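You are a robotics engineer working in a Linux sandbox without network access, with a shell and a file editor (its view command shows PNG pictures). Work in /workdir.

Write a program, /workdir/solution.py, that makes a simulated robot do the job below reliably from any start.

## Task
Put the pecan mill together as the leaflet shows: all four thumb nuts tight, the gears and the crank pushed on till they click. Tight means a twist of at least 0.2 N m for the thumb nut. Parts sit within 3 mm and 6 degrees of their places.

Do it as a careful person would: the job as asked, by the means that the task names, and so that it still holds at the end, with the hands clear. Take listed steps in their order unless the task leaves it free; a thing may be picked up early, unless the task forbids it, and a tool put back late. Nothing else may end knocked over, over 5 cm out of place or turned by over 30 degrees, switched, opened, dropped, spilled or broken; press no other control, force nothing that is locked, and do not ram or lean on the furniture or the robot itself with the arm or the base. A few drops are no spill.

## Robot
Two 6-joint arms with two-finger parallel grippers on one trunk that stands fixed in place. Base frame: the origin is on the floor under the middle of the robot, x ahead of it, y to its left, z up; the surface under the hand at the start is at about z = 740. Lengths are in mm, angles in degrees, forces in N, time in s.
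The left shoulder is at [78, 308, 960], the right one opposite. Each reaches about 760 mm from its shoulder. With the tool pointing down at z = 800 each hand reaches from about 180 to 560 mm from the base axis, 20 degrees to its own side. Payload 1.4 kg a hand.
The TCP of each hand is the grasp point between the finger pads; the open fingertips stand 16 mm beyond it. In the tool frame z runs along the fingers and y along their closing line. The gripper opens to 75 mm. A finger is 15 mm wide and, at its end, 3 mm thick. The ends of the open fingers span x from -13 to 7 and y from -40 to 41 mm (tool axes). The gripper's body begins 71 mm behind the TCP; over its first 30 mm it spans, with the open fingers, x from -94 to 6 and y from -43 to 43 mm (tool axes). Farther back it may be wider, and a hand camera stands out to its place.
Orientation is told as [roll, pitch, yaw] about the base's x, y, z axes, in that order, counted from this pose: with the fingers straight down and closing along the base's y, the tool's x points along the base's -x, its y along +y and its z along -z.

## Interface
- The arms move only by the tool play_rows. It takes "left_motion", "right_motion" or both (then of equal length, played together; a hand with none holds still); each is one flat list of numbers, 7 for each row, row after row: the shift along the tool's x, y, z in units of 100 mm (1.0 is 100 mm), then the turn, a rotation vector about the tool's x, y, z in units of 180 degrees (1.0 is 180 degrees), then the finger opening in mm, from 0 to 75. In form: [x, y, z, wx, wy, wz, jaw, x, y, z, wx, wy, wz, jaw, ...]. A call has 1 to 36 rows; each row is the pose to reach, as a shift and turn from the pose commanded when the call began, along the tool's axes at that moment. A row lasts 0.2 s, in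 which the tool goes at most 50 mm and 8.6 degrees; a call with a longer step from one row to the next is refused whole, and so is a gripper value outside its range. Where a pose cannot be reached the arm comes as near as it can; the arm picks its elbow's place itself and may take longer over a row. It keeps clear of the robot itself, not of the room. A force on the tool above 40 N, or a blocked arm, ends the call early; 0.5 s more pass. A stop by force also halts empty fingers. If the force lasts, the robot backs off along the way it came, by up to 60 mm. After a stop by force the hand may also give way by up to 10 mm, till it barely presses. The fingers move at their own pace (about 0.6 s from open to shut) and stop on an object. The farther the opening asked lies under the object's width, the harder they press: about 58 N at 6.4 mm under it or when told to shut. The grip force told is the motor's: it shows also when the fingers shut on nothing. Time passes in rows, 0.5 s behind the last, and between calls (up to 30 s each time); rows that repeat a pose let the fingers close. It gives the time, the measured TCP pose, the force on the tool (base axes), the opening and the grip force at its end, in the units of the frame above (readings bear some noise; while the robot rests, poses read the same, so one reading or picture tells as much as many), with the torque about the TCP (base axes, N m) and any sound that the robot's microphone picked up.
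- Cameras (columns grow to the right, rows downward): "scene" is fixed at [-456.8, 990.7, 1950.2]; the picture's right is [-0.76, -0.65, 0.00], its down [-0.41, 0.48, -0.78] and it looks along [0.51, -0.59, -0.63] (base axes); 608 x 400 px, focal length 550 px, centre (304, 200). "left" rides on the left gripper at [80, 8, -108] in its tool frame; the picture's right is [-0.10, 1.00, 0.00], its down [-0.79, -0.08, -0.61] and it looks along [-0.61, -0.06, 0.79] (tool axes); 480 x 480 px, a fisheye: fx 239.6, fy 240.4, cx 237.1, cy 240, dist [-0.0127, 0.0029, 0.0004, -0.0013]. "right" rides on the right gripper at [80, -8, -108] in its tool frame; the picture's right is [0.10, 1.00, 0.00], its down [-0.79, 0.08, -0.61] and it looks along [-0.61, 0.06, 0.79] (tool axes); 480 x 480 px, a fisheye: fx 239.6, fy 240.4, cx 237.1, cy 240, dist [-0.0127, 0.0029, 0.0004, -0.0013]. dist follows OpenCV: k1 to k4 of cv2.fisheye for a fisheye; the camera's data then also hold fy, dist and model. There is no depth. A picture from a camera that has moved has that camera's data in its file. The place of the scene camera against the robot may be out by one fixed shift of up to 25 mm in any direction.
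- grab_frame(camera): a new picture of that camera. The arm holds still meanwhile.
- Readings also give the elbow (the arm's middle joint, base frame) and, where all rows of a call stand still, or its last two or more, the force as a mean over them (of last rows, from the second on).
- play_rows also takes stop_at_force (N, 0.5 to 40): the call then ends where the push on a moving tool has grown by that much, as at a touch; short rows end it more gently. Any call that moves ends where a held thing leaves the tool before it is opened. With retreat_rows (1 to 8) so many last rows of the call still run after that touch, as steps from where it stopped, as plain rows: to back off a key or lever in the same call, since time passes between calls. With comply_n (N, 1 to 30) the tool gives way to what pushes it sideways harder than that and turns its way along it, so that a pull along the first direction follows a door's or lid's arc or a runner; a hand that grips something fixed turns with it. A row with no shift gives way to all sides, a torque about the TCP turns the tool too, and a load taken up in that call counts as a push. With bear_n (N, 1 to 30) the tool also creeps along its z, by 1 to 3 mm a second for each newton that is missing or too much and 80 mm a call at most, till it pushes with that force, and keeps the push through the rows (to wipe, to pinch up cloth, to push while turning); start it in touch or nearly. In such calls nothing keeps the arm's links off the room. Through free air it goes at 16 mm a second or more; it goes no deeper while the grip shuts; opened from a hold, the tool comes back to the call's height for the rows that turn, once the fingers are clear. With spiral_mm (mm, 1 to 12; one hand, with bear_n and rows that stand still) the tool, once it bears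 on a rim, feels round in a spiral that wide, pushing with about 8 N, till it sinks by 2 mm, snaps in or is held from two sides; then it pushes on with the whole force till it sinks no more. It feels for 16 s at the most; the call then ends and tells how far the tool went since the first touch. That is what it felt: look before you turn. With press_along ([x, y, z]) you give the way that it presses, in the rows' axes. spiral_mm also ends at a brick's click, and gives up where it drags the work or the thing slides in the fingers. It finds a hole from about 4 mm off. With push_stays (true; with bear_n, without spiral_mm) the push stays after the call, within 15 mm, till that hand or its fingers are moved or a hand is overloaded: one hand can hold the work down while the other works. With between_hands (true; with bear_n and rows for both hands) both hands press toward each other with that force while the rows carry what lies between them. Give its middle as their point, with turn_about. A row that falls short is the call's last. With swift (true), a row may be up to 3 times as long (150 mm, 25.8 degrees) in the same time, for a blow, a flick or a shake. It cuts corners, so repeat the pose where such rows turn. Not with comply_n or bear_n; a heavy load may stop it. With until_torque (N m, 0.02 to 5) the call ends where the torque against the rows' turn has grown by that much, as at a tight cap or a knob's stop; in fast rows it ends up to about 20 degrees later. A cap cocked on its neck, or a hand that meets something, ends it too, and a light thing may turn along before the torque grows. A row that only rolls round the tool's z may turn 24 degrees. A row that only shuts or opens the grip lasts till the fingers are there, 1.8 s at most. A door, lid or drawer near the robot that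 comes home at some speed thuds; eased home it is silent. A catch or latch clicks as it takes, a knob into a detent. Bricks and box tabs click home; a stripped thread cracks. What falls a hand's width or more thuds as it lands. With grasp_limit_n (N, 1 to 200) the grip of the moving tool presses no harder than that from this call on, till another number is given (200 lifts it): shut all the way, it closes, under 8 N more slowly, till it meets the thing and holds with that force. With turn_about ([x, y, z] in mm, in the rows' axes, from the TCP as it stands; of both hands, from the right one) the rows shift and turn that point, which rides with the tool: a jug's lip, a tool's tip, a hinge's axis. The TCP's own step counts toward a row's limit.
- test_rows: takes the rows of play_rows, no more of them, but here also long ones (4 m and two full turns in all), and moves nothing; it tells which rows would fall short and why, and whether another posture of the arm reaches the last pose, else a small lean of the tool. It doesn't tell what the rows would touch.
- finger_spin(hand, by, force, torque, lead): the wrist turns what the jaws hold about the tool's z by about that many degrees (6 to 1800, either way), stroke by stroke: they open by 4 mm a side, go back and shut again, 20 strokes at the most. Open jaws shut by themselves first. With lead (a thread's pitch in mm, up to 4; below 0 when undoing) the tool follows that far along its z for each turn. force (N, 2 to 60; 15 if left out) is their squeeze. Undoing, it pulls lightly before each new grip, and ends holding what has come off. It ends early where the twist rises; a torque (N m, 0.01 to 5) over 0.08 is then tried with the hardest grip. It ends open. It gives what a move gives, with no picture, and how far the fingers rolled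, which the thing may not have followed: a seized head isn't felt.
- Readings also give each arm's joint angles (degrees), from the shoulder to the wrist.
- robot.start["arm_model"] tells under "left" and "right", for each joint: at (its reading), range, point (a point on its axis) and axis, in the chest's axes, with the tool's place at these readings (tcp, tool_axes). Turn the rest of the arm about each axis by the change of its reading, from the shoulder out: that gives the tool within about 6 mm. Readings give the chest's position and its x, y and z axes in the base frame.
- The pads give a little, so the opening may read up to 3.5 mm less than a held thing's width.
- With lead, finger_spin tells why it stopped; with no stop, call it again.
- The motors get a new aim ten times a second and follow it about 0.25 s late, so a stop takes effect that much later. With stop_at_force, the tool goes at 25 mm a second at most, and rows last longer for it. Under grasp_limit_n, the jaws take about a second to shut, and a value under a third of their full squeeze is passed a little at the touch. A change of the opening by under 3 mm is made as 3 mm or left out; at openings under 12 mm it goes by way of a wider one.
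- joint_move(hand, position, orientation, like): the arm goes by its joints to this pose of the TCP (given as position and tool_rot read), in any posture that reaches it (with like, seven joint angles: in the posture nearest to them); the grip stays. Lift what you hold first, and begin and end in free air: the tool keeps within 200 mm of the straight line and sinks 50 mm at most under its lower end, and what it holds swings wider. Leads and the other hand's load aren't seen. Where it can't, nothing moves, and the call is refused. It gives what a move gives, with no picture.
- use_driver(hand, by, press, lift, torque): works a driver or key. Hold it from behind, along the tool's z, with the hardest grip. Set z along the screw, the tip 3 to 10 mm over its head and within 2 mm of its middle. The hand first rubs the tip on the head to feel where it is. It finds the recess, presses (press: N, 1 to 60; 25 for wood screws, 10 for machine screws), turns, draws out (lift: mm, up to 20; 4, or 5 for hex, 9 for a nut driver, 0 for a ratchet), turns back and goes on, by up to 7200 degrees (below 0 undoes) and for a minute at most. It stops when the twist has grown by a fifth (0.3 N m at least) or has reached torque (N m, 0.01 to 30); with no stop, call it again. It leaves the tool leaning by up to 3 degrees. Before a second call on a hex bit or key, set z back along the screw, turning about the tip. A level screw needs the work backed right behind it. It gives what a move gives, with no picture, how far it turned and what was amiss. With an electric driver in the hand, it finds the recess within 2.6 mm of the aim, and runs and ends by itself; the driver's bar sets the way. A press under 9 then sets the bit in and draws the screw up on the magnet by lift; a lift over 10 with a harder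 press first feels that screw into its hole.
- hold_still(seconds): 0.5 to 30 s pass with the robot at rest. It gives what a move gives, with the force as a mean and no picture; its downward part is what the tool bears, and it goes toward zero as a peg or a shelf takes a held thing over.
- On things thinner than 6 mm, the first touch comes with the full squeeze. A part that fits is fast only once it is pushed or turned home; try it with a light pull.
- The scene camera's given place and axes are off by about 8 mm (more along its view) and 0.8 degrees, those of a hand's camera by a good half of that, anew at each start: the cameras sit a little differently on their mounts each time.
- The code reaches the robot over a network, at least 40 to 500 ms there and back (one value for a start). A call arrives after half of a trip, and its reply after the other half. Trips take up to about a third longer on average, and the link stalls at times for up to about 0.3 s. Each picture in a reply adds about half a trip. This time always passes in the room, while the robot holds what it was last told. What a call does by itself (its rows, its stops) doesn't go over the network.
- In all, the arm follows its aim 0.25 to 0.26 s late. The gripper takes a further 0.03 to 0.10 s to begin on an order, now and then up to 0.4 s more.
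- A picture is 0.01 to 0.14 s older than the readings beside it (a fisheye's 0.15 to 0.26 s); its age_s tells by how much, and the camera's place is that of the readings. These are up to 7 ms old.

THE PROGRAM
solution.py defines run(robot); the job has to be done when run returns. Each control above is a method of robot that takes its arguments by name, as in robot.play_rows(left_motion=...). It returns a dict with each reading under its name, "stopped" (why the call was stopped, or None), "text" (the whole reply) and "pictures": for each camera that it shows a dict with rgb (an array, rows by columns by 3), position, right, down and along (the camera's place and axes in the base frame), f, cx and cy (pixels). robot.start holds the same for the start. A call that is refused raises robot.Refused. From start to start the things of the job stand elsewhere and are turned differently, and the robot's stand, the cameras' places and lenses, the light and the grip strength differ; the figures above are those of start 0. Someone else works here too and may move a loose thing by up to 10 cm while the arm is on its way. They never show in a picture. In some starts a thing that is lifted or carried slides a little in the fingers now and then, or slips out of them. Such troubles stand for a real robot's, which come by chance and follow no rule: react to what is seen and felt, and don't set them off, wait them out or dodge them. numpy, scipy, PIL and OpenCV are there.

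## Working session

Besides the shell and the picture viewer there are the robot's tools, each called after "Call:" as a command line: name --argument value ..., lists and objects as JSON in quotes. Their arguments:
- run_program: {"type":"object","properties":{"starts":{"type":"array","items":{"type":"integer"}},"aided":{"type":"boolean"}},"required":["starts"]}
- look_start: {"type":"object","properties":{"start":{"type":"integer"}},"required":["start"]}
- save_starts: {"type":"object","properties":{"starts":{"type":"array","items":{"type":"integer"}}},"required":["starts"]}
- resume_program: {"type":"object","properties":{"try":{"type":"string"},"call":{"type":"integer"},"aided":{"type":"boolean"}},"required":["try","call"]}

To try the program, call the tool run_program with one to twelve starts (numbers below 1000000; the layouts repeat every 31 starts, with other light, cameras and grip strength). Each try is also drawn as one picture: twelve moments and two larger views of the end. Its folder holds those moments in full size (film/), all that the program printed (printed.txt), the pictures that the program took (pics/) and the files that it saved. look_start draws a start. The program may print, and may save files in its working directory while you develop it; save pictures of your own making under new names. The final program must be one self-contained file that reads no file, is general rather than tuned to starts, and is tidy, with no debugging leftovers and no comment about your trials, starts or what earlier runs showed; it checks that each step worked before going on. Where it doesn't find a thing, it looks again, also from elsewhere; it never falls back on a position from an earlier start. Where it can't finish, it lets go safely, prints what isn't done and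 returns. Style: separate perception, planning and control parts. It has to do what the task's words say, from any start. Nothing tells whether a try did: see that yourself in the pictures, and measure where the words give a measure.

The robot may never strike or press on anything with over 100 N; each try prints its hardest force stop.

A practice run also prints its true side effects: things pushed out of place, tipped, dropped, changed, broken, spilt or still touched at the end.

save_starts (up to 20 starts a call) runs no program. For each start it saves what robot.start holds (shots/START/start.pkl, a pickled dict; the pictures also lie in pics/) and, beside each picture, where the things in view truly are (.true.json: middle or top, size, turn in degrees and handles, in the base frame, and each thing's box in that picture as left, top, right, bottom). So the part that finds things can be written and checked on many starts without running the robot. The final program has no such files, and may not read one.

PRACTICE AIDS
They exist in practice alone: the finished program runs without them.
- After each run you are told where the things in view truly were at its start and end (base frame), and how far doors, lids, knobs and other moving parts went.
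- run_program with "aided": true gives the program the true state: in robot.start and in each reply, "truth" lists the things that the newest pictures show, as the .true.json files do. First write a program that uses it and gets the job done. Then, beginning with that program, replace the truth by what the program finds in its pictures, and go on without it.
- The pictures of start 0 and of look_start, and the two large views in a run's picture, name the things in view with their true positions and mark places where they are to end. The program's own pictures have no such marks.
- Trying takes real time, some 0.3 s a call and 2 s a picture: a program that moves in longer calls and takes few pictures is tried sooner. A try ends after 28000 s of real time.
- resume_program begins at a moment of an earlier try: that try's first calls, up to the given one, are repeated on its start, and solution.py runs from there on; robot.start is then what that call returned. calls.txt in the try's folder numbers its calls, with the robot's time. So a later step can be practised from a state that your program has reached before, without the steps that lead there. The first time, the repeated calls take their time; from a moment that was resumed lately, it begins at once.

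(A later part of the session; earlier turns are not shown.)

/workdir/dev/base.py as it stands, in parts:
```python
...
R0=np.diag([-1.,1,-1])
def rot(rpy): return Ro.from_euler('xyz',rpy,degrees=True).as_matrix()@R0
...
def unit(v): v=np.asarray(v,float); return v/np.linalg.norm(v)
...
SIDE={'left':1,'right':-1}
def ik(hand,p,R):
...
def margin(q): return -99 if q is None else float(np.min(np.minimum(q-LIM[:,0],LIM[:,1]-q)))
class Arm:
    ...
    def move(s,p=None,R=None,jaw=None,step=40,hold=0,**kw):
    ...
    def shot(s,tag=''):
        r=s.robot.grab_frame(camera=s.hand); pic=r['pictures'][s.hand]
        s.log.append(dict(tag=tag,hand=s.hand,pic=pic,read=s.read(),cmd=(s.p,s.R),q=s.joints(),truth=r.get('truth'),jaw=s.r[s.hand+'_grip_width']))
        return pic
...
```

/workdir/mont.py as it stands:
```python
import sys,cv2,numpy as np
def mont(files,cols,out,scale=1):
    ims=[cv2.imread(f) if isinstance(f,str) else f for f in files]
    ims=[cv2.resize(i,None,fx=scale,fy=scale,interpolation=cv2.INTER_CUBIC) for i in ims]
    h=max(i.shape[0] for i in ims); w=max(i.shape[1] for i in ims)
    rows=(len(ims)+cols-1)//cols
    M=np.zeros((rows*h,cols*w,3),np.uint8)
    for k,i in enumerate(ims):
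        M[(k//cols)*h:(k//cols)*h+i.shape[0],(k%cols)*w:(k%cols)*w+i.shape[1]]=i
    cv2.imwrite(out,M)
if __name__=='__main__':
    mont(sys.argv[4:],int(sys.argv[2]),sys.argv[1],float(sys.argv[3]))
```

Call:
run_program --starts '[14]'

```text
start 14: the program ran to its end; ended at 23 s after 26 calls; force stops 0; side effects: none; picture: runs/005_start14/film.png
truly, at the start (base frame, mm): mill frame middle [389.0, -102.0, 824.0], turned 0.0 degrees; catch box middle [314.0, 87.0, 762.0], turned 137.0 degrees; white bearing middle [275.0, 386.0, 752.0], turned 41.0 degrees; blue bearing middle [543.0, 308.0, 757.0], turned -108.0 degrees; white bearing middle [571.0, -7.0, 752.0], turned -96.0 degrees; blue bearing middle [450.0, 133.0, 757.0], turned -105.0 degrees; black roller middle [575.0, 202.0, 769.0], turned -85.0 degrees; silver roller middle [572.0, 134.0, 769.0], turned -85.0 degrees; hopper middle [523.0, -287.0, 770.0], turned -80.0 degrees; finger guard middle [395.0, -318.0, 762.0], turned 74.0 degrees; hopper lid middle [454.0, -546.0, 758.0], turned 24.0 degrees; black gear middle [251.0, -162.0, 750.0], turned 6.0 degrees; brass gear middle [261.0, -291.0, 750.0], turned 62.0 degrees; crank middle [386.0, -412.0, 751.0], turned -19.0 degrees; thumb nut middle [545.0, -101.0, 748.0], turned 103.0 degrees; thumb nut middle [331.0, -264.0, 748.0], turned -176.0 degrees
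truly, at the end (base frame, mm): mill frame middle [389.0, -102.0, 824.0], turned 0.0 degrees; catch box middle [314.0, 87.0, 762.0], turned 137.0 degrees; white bearing middle [275.0, 386.0, 752.0], turned 41.0 degrees; blue bearing middle [543.0, 308.0, 757.0], turned -108.0 degrees; white bearing middle [571.0, -7.0, 752.0], turned -96.0 degrees; blue bearing middle [450.0, 133.0, 757.0], turned -105.0 degrees; black roller middle [575.0, 202.0, 769.0], turned -85.0 degrees; silver roller middle [572.0, 134.0, 769.0], turned -85.0 degrees; hopper middle [523.0, -287.0, 770.0], turned -80.0 degrees; finger guard middle [395.0, -318.0, 762.0], turned 74.0 degrees; hopper lid middle [454.0, -546.0, 758.0], turned 24.0 degrees; black gear middle [251.0, -162.0, 750.0], turned 6.0 degrees; brass gear middle [261.0, -291.0, 750.0], turned 62.0 degrees; crank middle [386.0, -412.0, 751.0], turned -19.0 degrees; thumb nut middle [545.0, -101.0, 748.0], turned 103.0 degrees; thumb nut middle [331.0, -264.0, 748.0], turned -176.0 degrees
0 0.5 17.736574550789637 23.194952631239378 [ 590. -189.  984.]
0 1.5 20.11356973424084 23.194952631239378 [ 601. -269.  984.]
stopped stopped in row 3 (right hand): the arm was blocked; the commanded pose is now the measured one
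0 2.5 -99 23.194952631239364 [ 612. -350.  984.]
0 3.5 -99 23.194952631239563 [ 623. -431.  984.]
0 4.5 -99 23.194952631239563 [ 635. -511.  984.]
1 4.5 -99 23.19495263123961 [ 591. -517.  909.]
stopped stopped in row 3 (right hand): the arm was blocked; the commanded pose is now the measured one
1 3.5 51.83200526059352 23.194952631239616 [ 580. -437.  909.]
1 2.5 65.39530545717705 23.194952631239424 [ 569. -356.  909.]
1 1.5 71.10280591332571 23.19495263123943 [ 557. -275.  909.]
1 0.5 70.76447479895185 23.19495263123943 [ 546. -195.  909.]
2 0.5 72.52377568460872 27.311188948787194 [ 504. -200.  866.]
2 2 71.66327232574699 27.311188948787287 [ 521. -322.  866.]
2 3.7 58.663782031761464 27.31118894878722 [ 540. -459.  866.]
```

```bash
cd /workdir; ls runs/005_start14; cat > dev/cam.py <<'E'
import numpy as np, cv2
def project(pic,P):
    P=np.asarray(P,float)-pic['position']
    x,y,z=P@pic['right'],P@pic['down'],P@pic['along']
    if 'dist' not in pic: return np.stack([pic['cx']+pic['f']*x/z,pic['cy']+pic['f']*y/z],-1)
    r=np.hypot(x,y)+1e-9; t=np.arctan2(r,z); k=pic['dist']; t2=t*t
    td=t*(1+t2*(k[0]+t2*(k[1]+t2*(k[2]+t2*k[3]))))
    return np.stack([pic['cx']+pic['f']*td*x/r,pic['cy']+pic['fy']*td*y/r],-1)
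def rays(pic,uv):
    uv=np.asarray(uv,float)
    if 'dist' not in pic:
        d=np.stack([(uv[...,0]-pic['cx'])/pic['f'],(uv[...,1]-pic['cy'])/pic['f'],np.ones(uv.shape[:-1])],-1)
    else:
        x=(uv[...,0]-pic['cx'])/pic['f']; y=(uv[...,1]-pic['cy'])/pic['fy']; td=np.hypot(x,y)+1e-9; t=td.copy(); k=pic['dist']
        for _ in range(6):
            t2=t*t; t=td/(1+t2*(k[0]+t2*(k[1]+t2*(k[2]+t2*k[3]))))
        d=np.stack([x/td*np.sin(t),y/td*np.sin(t),np.cos(t)],-1)
    d=d@np.array([pic['right'],pic['down'],pic['along']])
    return d/np.linalg.norm(d,axis=-1,keepdims=True)
def plane(pic,o,ex,ey,w,h,s):
    g=np.stack(np.meshgrid((np.arange(w)-w/2)*s,(np.arange(h)-h/2)*s),-1)
    uv=project(pic,o+g[...,:1]*ex+g[...,1:]*ey).astype(np.float32)
    return cv2.remap(np.ascontiguousarray(pic['rgb'][:,:,::-1]),uv[...,0],uv[...,1],cv2.INTER_CUBIC)
E
cat > dev/t2.py <<'E'
import sys; sys.path[:0]=['dev','.']
from base import *; from cam import *; from mont import mont
L=pickle.load(open('runs/005_start14/log.pkl','rb'))
A=np.array([613.6,-135.8,740]);B=np.array([671.9,-555.1,740]);C=np.array([764.9,-114.7,1002])
e=unit(B-A);u=unit(C-A)
k=0;ims=[]
for row,h,pit,cols in ((0,222,-58,[.5,1.5,2.5,3.5,4.5]),(1,135,-58,[4.5,3.5,2.5,1.5,.5]),(2,50,-48,[.5,2,3.7])):
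    for c in cols:
        ims.append(plane(L[k]['pic'],A+e*(8+c*81.5)+u*h,e,-u,480,480,0.23)); k+=1
mont(ims[:5]+ims[9:10],3,'v/a.png'); mont(ims[8:4:-1]+ims[10:],4,'v/b.png')
E
python3 dev/t2.py
```

```text
calls.txt
film
film.png
log.pkl
pics
printed.txt
solution.py
```

View /workdir/v/a.png

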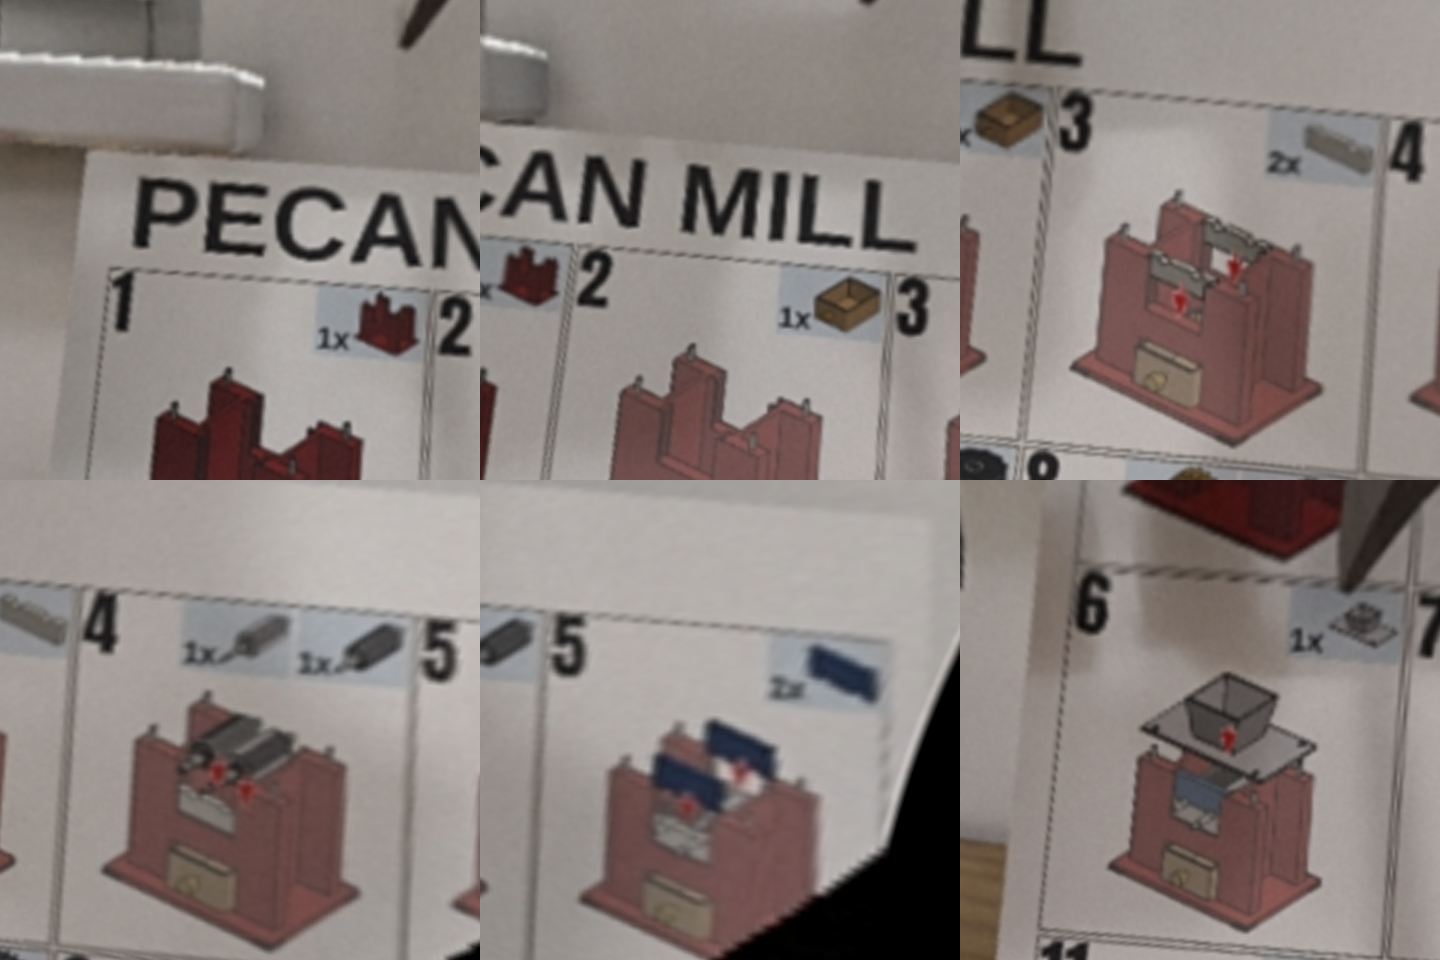

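View /workdir/v/b.png

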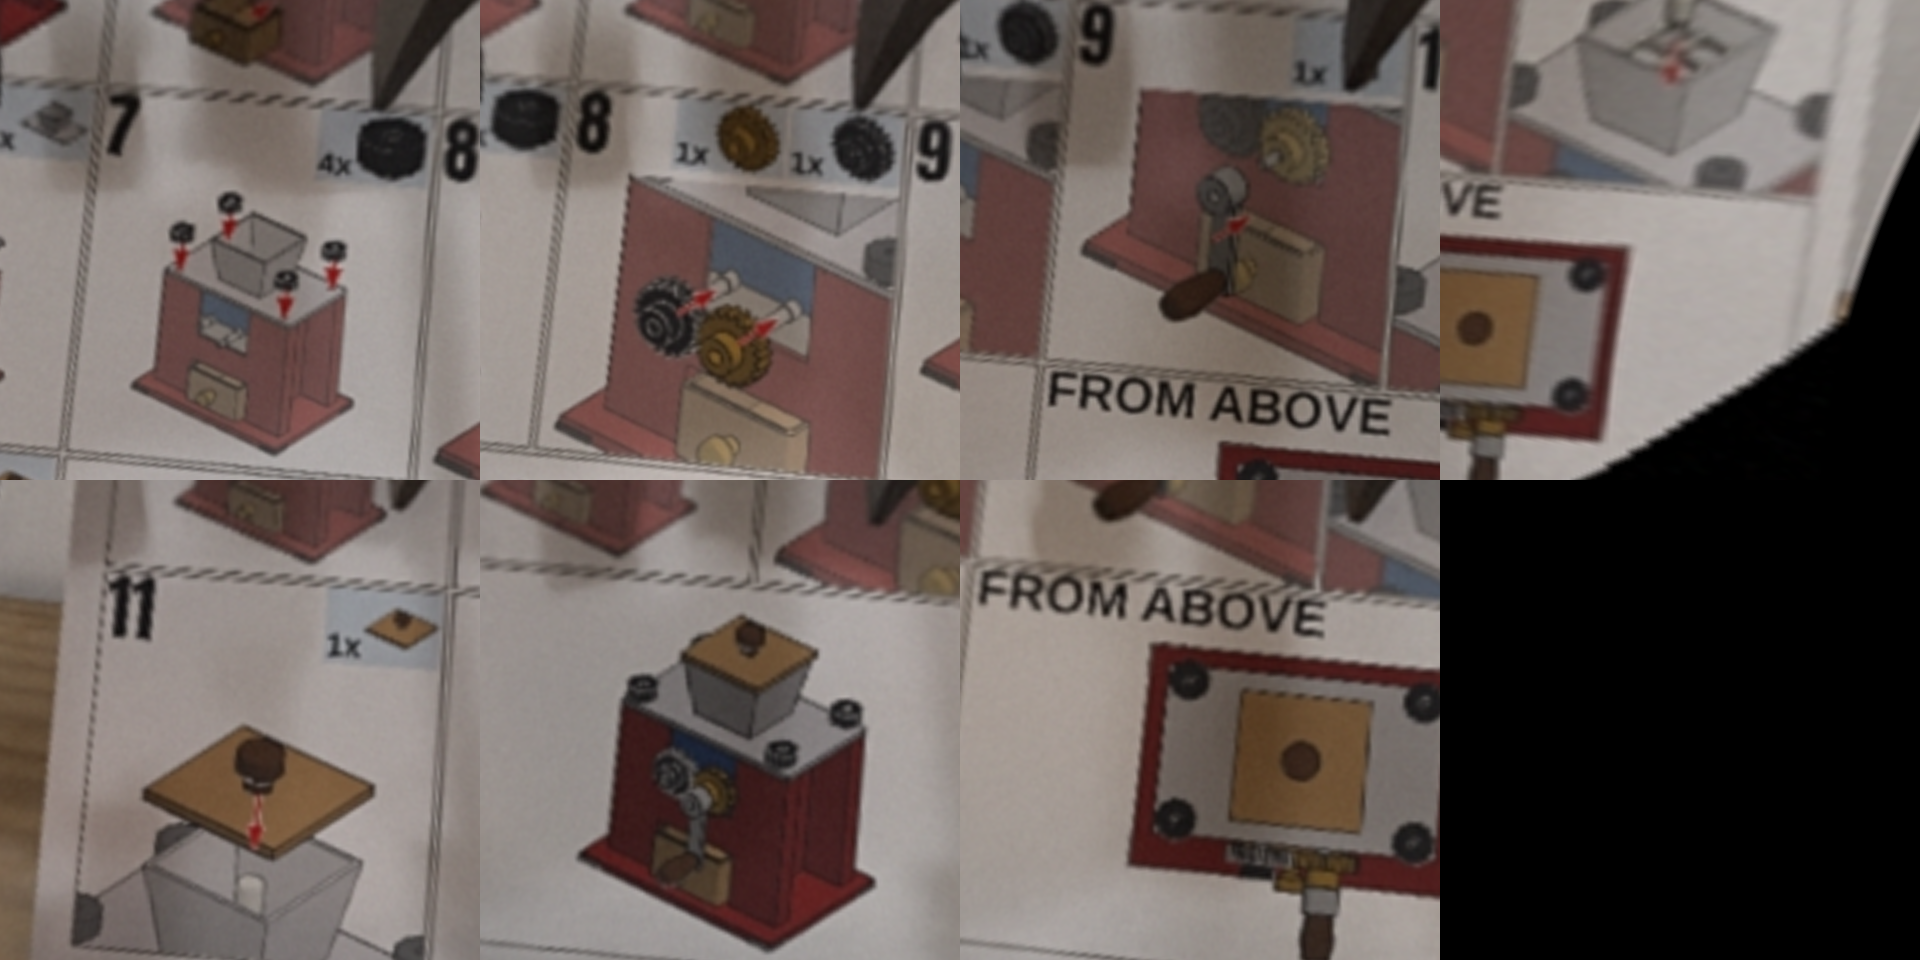

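```bash
cd /workdir; python3 -m pip list 2>/dev/null | head -60; which gcc g++ cc clang; python3 --version; python3 - <<'E'
import json
for s in (28,21):
    for t in json.load(open(f'shots/{s}/pics/000_scene.true.json'))['things']: print(s,t['name'],t['centre'],t['yaw'])
E
python3 mont.py v/a.png 2 1.5 shots/28/pics/000_scene.png shots/21/pics/000_scene.png
```

```text
Python 3.13.15
28 mill frame [454.0, 3.0, 824.0] -91.0
28 catch box [273.0, 127.0, 762.0] 6.0
28 white bearing [465.0, 313.0, 752.0] -129.0
28 blue bearing [269.0, 410.0, 757.0] 76.0
28 white bearing [280.0, 265.0, 758.0] -90.0
28 blue bearing [607.0, -29.0, 757.0] 135.0
28 black roller [471.0, 215.0, 769.0] -90.0
28 silver roller [463.0, 147.0, 769.0] -90.0
28 hopper [455.0, -232.0, 770.0] -91.0
28 finger guard [237.0, -489.0, 762.0] 124.0
28 hopper lid [390.0, -427.0, 758.0] 43.0
28 black gear [254.0, -117.0, 750.0] 52.0
28 brass gear [236.0, -236.0, 750.0] 139.0
28 crank [263.0, -364.0, 751.0] 158.0
28 thumb nut [352.0, 1.0, 748.0] 179.0
28 thumb nut [271.0, -6.0, 748.0] -37.0
21 mill frame [320.0, 100.0, 824.0] 2.0
21 catch box [292.0, 299.0, 762.0] 97.0
21 white bearing [420.0, 275.0, 752.0] -107.0
21 blue bearing [591.0, 150.0, 757.0] -24.0
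21 white bearing [443.0, 518.0, 752.0] 75.0
21 blue bearing [573.0, 464.0, 757.0] -32.0
21 black roller [554.0, 365.0, 769.0] -88.0
21 silver roller [548.0, 297.0, 769.0] -88.0
21 hopper [498.0, -100.0, 770.0] -74.0
21 finger guard [272.0, -324.0, 762.0] -147.0
21 hopper lid [369.0, -361.0, 758.0] -176.0
21 black gear [329.0, -95.0, 750.0] 156.0
21 brass gear [322.0, -188.0, 750.0] 37.0
21 crank [507.0, -359.0, 751.0] -23.0
21 thumb nut [563.0, -262.0, 748.0] -52.0
21 thumb nut [265.0, -23.0, 748.0] 36.0which: no gcc in (/usr/local/sbin:/usr/local/bin:/usr/sbin:/usr/bin:/sbin:/bin)
which: no g++ in (/usr/local/sbin:/usr/local/bin:/usr/sbin:/usr/bin:/sbin:/bin)
which: no cc in (/usr/local/sbin:/usr/local/bin:/usr/sbin:/usr/bin:/sbin:/bin)
which: no clang in (/usr/local/sbin:/usr/local/bin:/usr/sbin:/usr/bin:/sbin:/bin)
```

View /workdir/v/a.png

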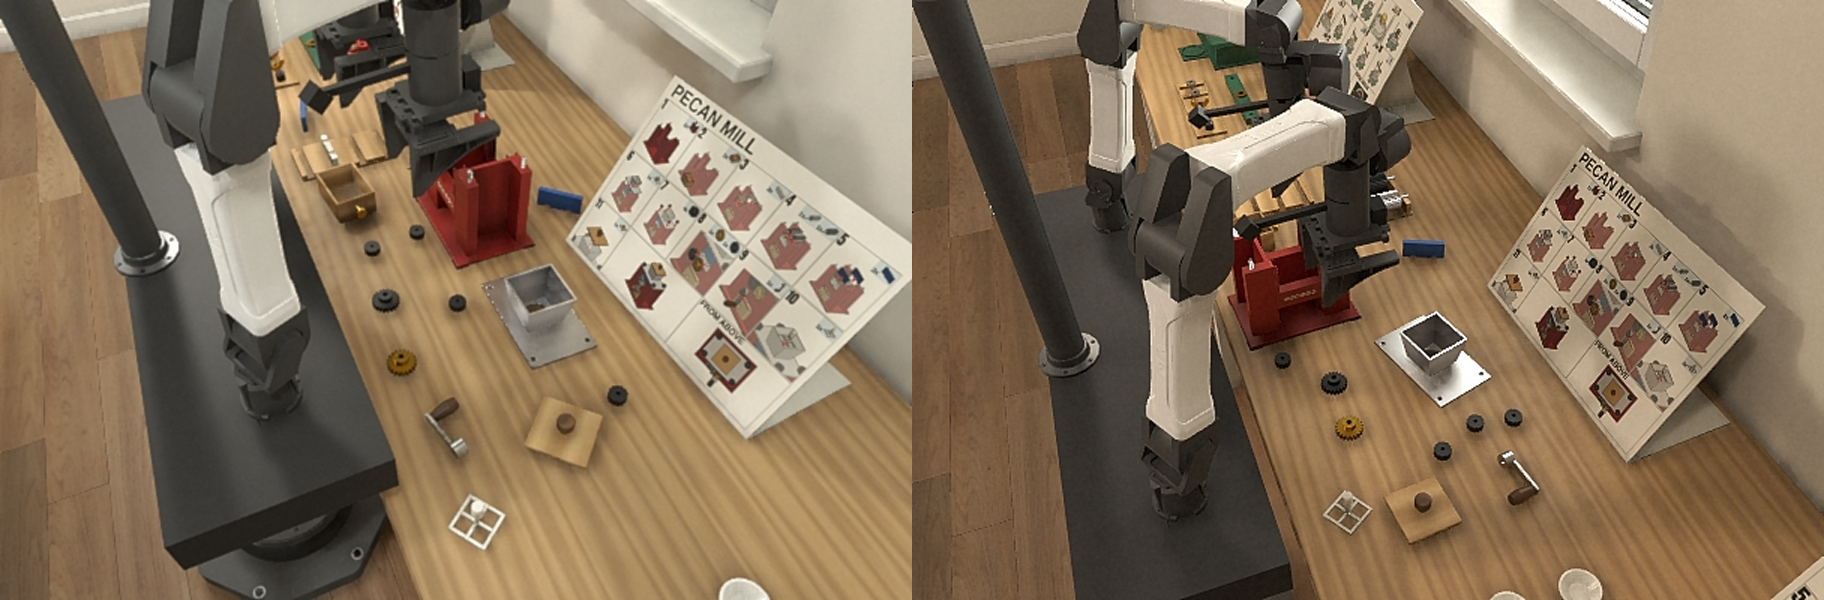

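```bash
cd /workdir; cat >> dev/base.py <<'E'
def look(hand,target,dist,pitch,yaw,roll=0,off=18):
    R=rot([roll,pitch,yaw]); d=R@np.array([-np.sin(np.radians(off)),0,np.cos(np.radians(off))])
    cam=np.array(target)-d*dist
    return cam-R@np.array([80,8*SIDE[hand],-108.]),R
E
cat > dev/e1.py <<'E'
F=[454,3,830]
VIEWS={'right':[
 ('F',F,290,0,20),('F',F,280,18,50),('F',F,260,-20,10),('F',F,260,-40,10),('F',[420,3,800],230,-45,0),('F',[420,3,800],200,-55,0),('F',F,260,-40,45),('F',F,260,-40,80),('F',F,270,-15,90),('F',[420,3,880],190,18,60),
 ('hop',[455,-232,770],200,10,0),('hop',[455,-232,770],200,-30,0),('hop',[455,-232,770],200,-30,-50),
 ('lid',[390,-427,760],175,10,0),('lid',[390,-427,760],175,-40,0),
 ('guard',[237,-489,760],175,10,-45),('guard',[237,-489,760],175,-35,-45),
 ('crank',[263,-364,750],165,10,0),('crank',[263,-364,750],165,-25,-70),('crank',[263,-364,750],165,-25,60),
 ('brass',[236,-236,750],155,15,20),('brass',[236,-236,750],155,-20,80),
 ('black',[254,-117,750],155,15,45),('nut',[271,-6,750],150,15,60),('nut',[271,-6,750],150,-35,80)],
 'left':[('F',F,290,0,-30),('F',F,260,-35,-20),('F',F,260,-40,-80),
 ('rol',[467,181,770],190,10,-20),('rol',[467,181,770],190,-30,0),('rol',[467,215,770],190,-35,-75),
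 ('white',[465,313,752],165,0,0),('white',[465,313,752],165,-40,-35),
 ('blue',[269,410,757],170,10,10),('blue',[269,410,757],170,-25,10),('rack',[330,265,750],220,10,0),
 ('box',[273,127,760],195,10,-40),('box',[273,127,760],195,-30,-75)]}
def run(robot):
    log=[]
    for h in VIEWS:
        a=Arm(robot,h); a.log=log; home=(a.p,a.R)
        if h=='left': a.r=r
        for tag,t,d,pi,ya in VIEWS[h]:
            p,R=look(h,t,d,pi,ya)
            if margin(ik(h,p,R))<1: print('skip',tag); continue
            zt=max(a.p[2],p[2],950 if tag in('F','hop','rol','nut','box') else 860)
            a.move([a.p[0],a.p[1],zt]); a.move([p[0],p[1],zt],R); a.move(p,R); a.shot(tag)
        a.move([a.p[0],a.p[1],980]); r=a.move([250,-450*(1 if h=='right' else -1),1000],R0)
    pickle.dump(log,open('log.pkl','wb'))
if __name__=='__main__':
    for h in VIEWS:
        for tag,t,d,pi,ya in VIEWS[h]:
            p,R=look(h,t,d,pi,ya); print(h,tag,p.round(),(p+R@[80,0,-108]).round(),round(margin(ik(h,p,R))))
E
cat dev/base.py dev/e1.py > solution.py; python3 solution.py
```

```text
right F [442.   7. 998.] [ 367.  -20. 1106.] -99
right F [475.  41. 983.] [ 448.    8. 1110.] -99
right F [405.   3. 961.] [ 295.  -17. 1035.] 23
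right F [364.  -5. 936.] [235. -27. 968.] 59
right F [348.  11. 885.] [215.  11. 904.] 52
right F [363.  11. 862.] [229.  11. 858.] 44
right F [385. -55. 936.] [ 292. -147.  968.] 60
right F [431. -84. 936.] [ 408. -213.  968.] 47
right F [446. -39. 973.] [ 446. -144. 1056.] 2
right F [434.  44. 943.] [ 413.    7. 1070.] -99
right hop [ 487. -224.  848.] [ 427. -224.  968.] -3
right hop [ 430. -224.  850.] [ 306. -224.  904.] 53
right hop [ 445. -207.  850.] [ 366. -113.  904.] 49
right lid [ 426. -419.  813.] [ 366. -419.  933.] 21
right lid [ 372. -419.  821.] [ 242. -419.  853.] 31
right guard [ 268. -509.  813.] [ 225. -466.  933.] 35
right guard [ 234. -475.  823.] [ 144. -385.  865.] 15
right crank [ 300. -356.  793.] [ 240. -356.  913.] 45
right crank [ 272. -367.  807.] [ 232. -256.  871.] 24
right crank [ 259. -355.  807.] [ 200. -457.  871.] 26
right brass [ 272. -214.  780.] [ 226. -231.  905.] 43
right brass [ 231. -218.  798.] [ 212. -329.  872.] 19
right black [277. -82. 780.] [ 243. -117.  905.] 32
right nut [285.  34. 775.] [260.  -9. 900.] 12
right nut [264.   3. 798.] [ 242. -123.  840.] 42
left F [442.   1. 998.] [ 372.   41. 1106.] -99
left F [376.  23. 944.] [256.  67. 986.] 56
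left F [431.  90. 936.] [408. 219. 968.] 47
left rol [496. 162. 838.] [439. 183. 958.] -99
left rol [449. 173. 844.] [326. 173. 897.] 61
left rol [453. 236. 842.] [420. 359. 884.] 47
left white [494. 305. 801.] [414. 305. 909.] 28
left white [453. 312. 808.] [346. 387. 839.] 49
left blue [306. 408. 805.] [247. 398. 925.] 40
left blue [273. 403. 817.] [156. 382. 881.] 23
left rack [359. 257. 848.] [299. 257. 968.] 27
left box [293. 100. 833.] [247. 138. 953.] 29
left box [260. 146. 837.] [228. 265. 890.] 28
```

```bash
cd /workdir; sed -i "s/('F',F,290,0,20),('F',F,280,18,50),/('F',F,250,-8,30),/; s/,('F',\[420,3,880\],190,18,60)//; s/('hop',\[455,-232,770\],200,10,0)/('hop',[455,-232,770],200,3,0)/; s/('F',F,290,0,-30)/('F',F,250,-8,-30)/; s/190,10,-20)/190,2,-20)/" dev/e1.py; cat dev/base.py dev/e1.py > solution.py; python3 solution.py | awk '$NF<8'
```

```text
right F [437.   2. 959.] [ 355.  -45. 1055.] -99
right F [446. -39. 973.] [ 446. -144. 1056.] 2
left F [437.   4. 959.] [ 355.   51. 1055.] -99
```

Call:
run_program --starts '[28]'

```text
start 28: the program ran to its end; ended at 152 s after 140 calls; force stops 0; side effects: none; picture: runs/006_start28/film.png
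truly, at the start (base frame, mm): mill frame middle [454.0, 3.0, 824.0], turned -91.0 degrees; catch box middle [273.0, 127.0, 762.0], turned 6.0 degrees; white bearing middle [465.0, 313.0, 752.0], turned -129.0 degrees; blue bearing middle [269.0, 410.0, 757.0], turned 76.0 degrees; white bearing middle [280.0, 265.0, 758.0], turned -90.0 degrees; blue bearing middle [607.0, -29.0, 757.0], turned 135.0 degrees; black roller middle [471.0, 215.0, 769.0], turned -90.0 degrees; silver roller middle [463.0, 147.0, 769.0], turned -90.0 degrees; hopper middle [455.0, -232.0, 770.0], turned -91.0 degrees; finger guard middle [237.0, -489.0, 762.0], turned 124.0 degrees; hopper lid middle [390.0, -427.0, 758.0], turned 43.0 degrees; black gear middle [254.0, -117.0, 750.0], turned 52.0 degrees; brass gear middle [236.0, -236.0, 750.0], turned 139.0 degrees; crank middle [263.0, -364.0, 751.0], turned 158.0 degrees; thumb nut middle [352.0, 1.0, 748.0], turned 179.0 degrees; thumb nut middle [271.0, -6.0, 748.0], turned -37.0 degrees
truly, at the end (base frame, mm): mill frame middle [454.0, 3.0, 824.0], turned -91.0 degrees; catch box middle [273.0, 127.0, 762.0], turned 6.0 degrees; white bearing middle [465.0, 313.0, 752.0], turned -129.0 degrees; blue bearing middle [269.0, 410.0, 757.0], turned 76.0 degrees; white bearing middle [280.0, 265.0, 758.0], turned -90.0 degrees; blue bearing middle [607.0, -29.0, 757.0], turned 135.0 degrees; black roller middle [471.0, 215.0, 769.0], turned -90.0 degrees; silver roller middle [463.0, 147.0, 769.0], turned -90.0 degrees; hopper middle [455.0, -232.0, 770.0], turned -91.0 degrees; finger guard middle [237.0, -489.0, 762.0], turned 124.0 degrees; hopper lid middle [390.0, -427.0, 758.0], turned 43.0 degrees; black gear middle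 [254.0, -117.0, 750.0], turned 52.0 degrees; brass gear middle [236.0, -236.0, 750.0], turned 139.0 degrees; crank middle [263.0, -364.0, 751.0], turned 158.0 degrees; thumb nut middle [352.0, 1.0, 748.0], turned 179.0 degrees; thumb nut middle [271.0, -6.0, 748.0], turned -37.0 degrees
skip F
skip F
```

```bash
cd /workdir; cat > dev/t3.py <<'E'
import sys; sys.path[:0]=['dev','.']
from base import *; from cam import *; from mont import mont
L=pickle.load(open('runs/006_start28/log.pkl','rb'))
def lab(i,crop=(0,340,60,420),s=1.5):
    im=cv2.resize(L[i]['pic']['rgb'][crop[0]:crop[1],crop[2]:crop[3],::-1],None,fx=s,fy=s,interpolation=cv2.INTER_CUBIC); cv2.putText(im,f"{i} {L[i]['tag']}",(5,20),0,.6,(0,255,0),2); return im
if __name__=='__main__':
    mont([lab(i) for i,l in enumerate(L) if l['tag']=='F'],3,'v/a.png')
    mont([lab(i,(20,260,110,350),1.6) for i,l in enumerate(L) if l['tag']!='F'][:15],5,'v/b.png')
    mont([lab(i,(0,270,90,370),1.6) for i,l in enumerate(L) if l['tag']!='F'][15:],4,'v/c.png')
E
python3 dev/t3.py
```

```text
(no output)
```

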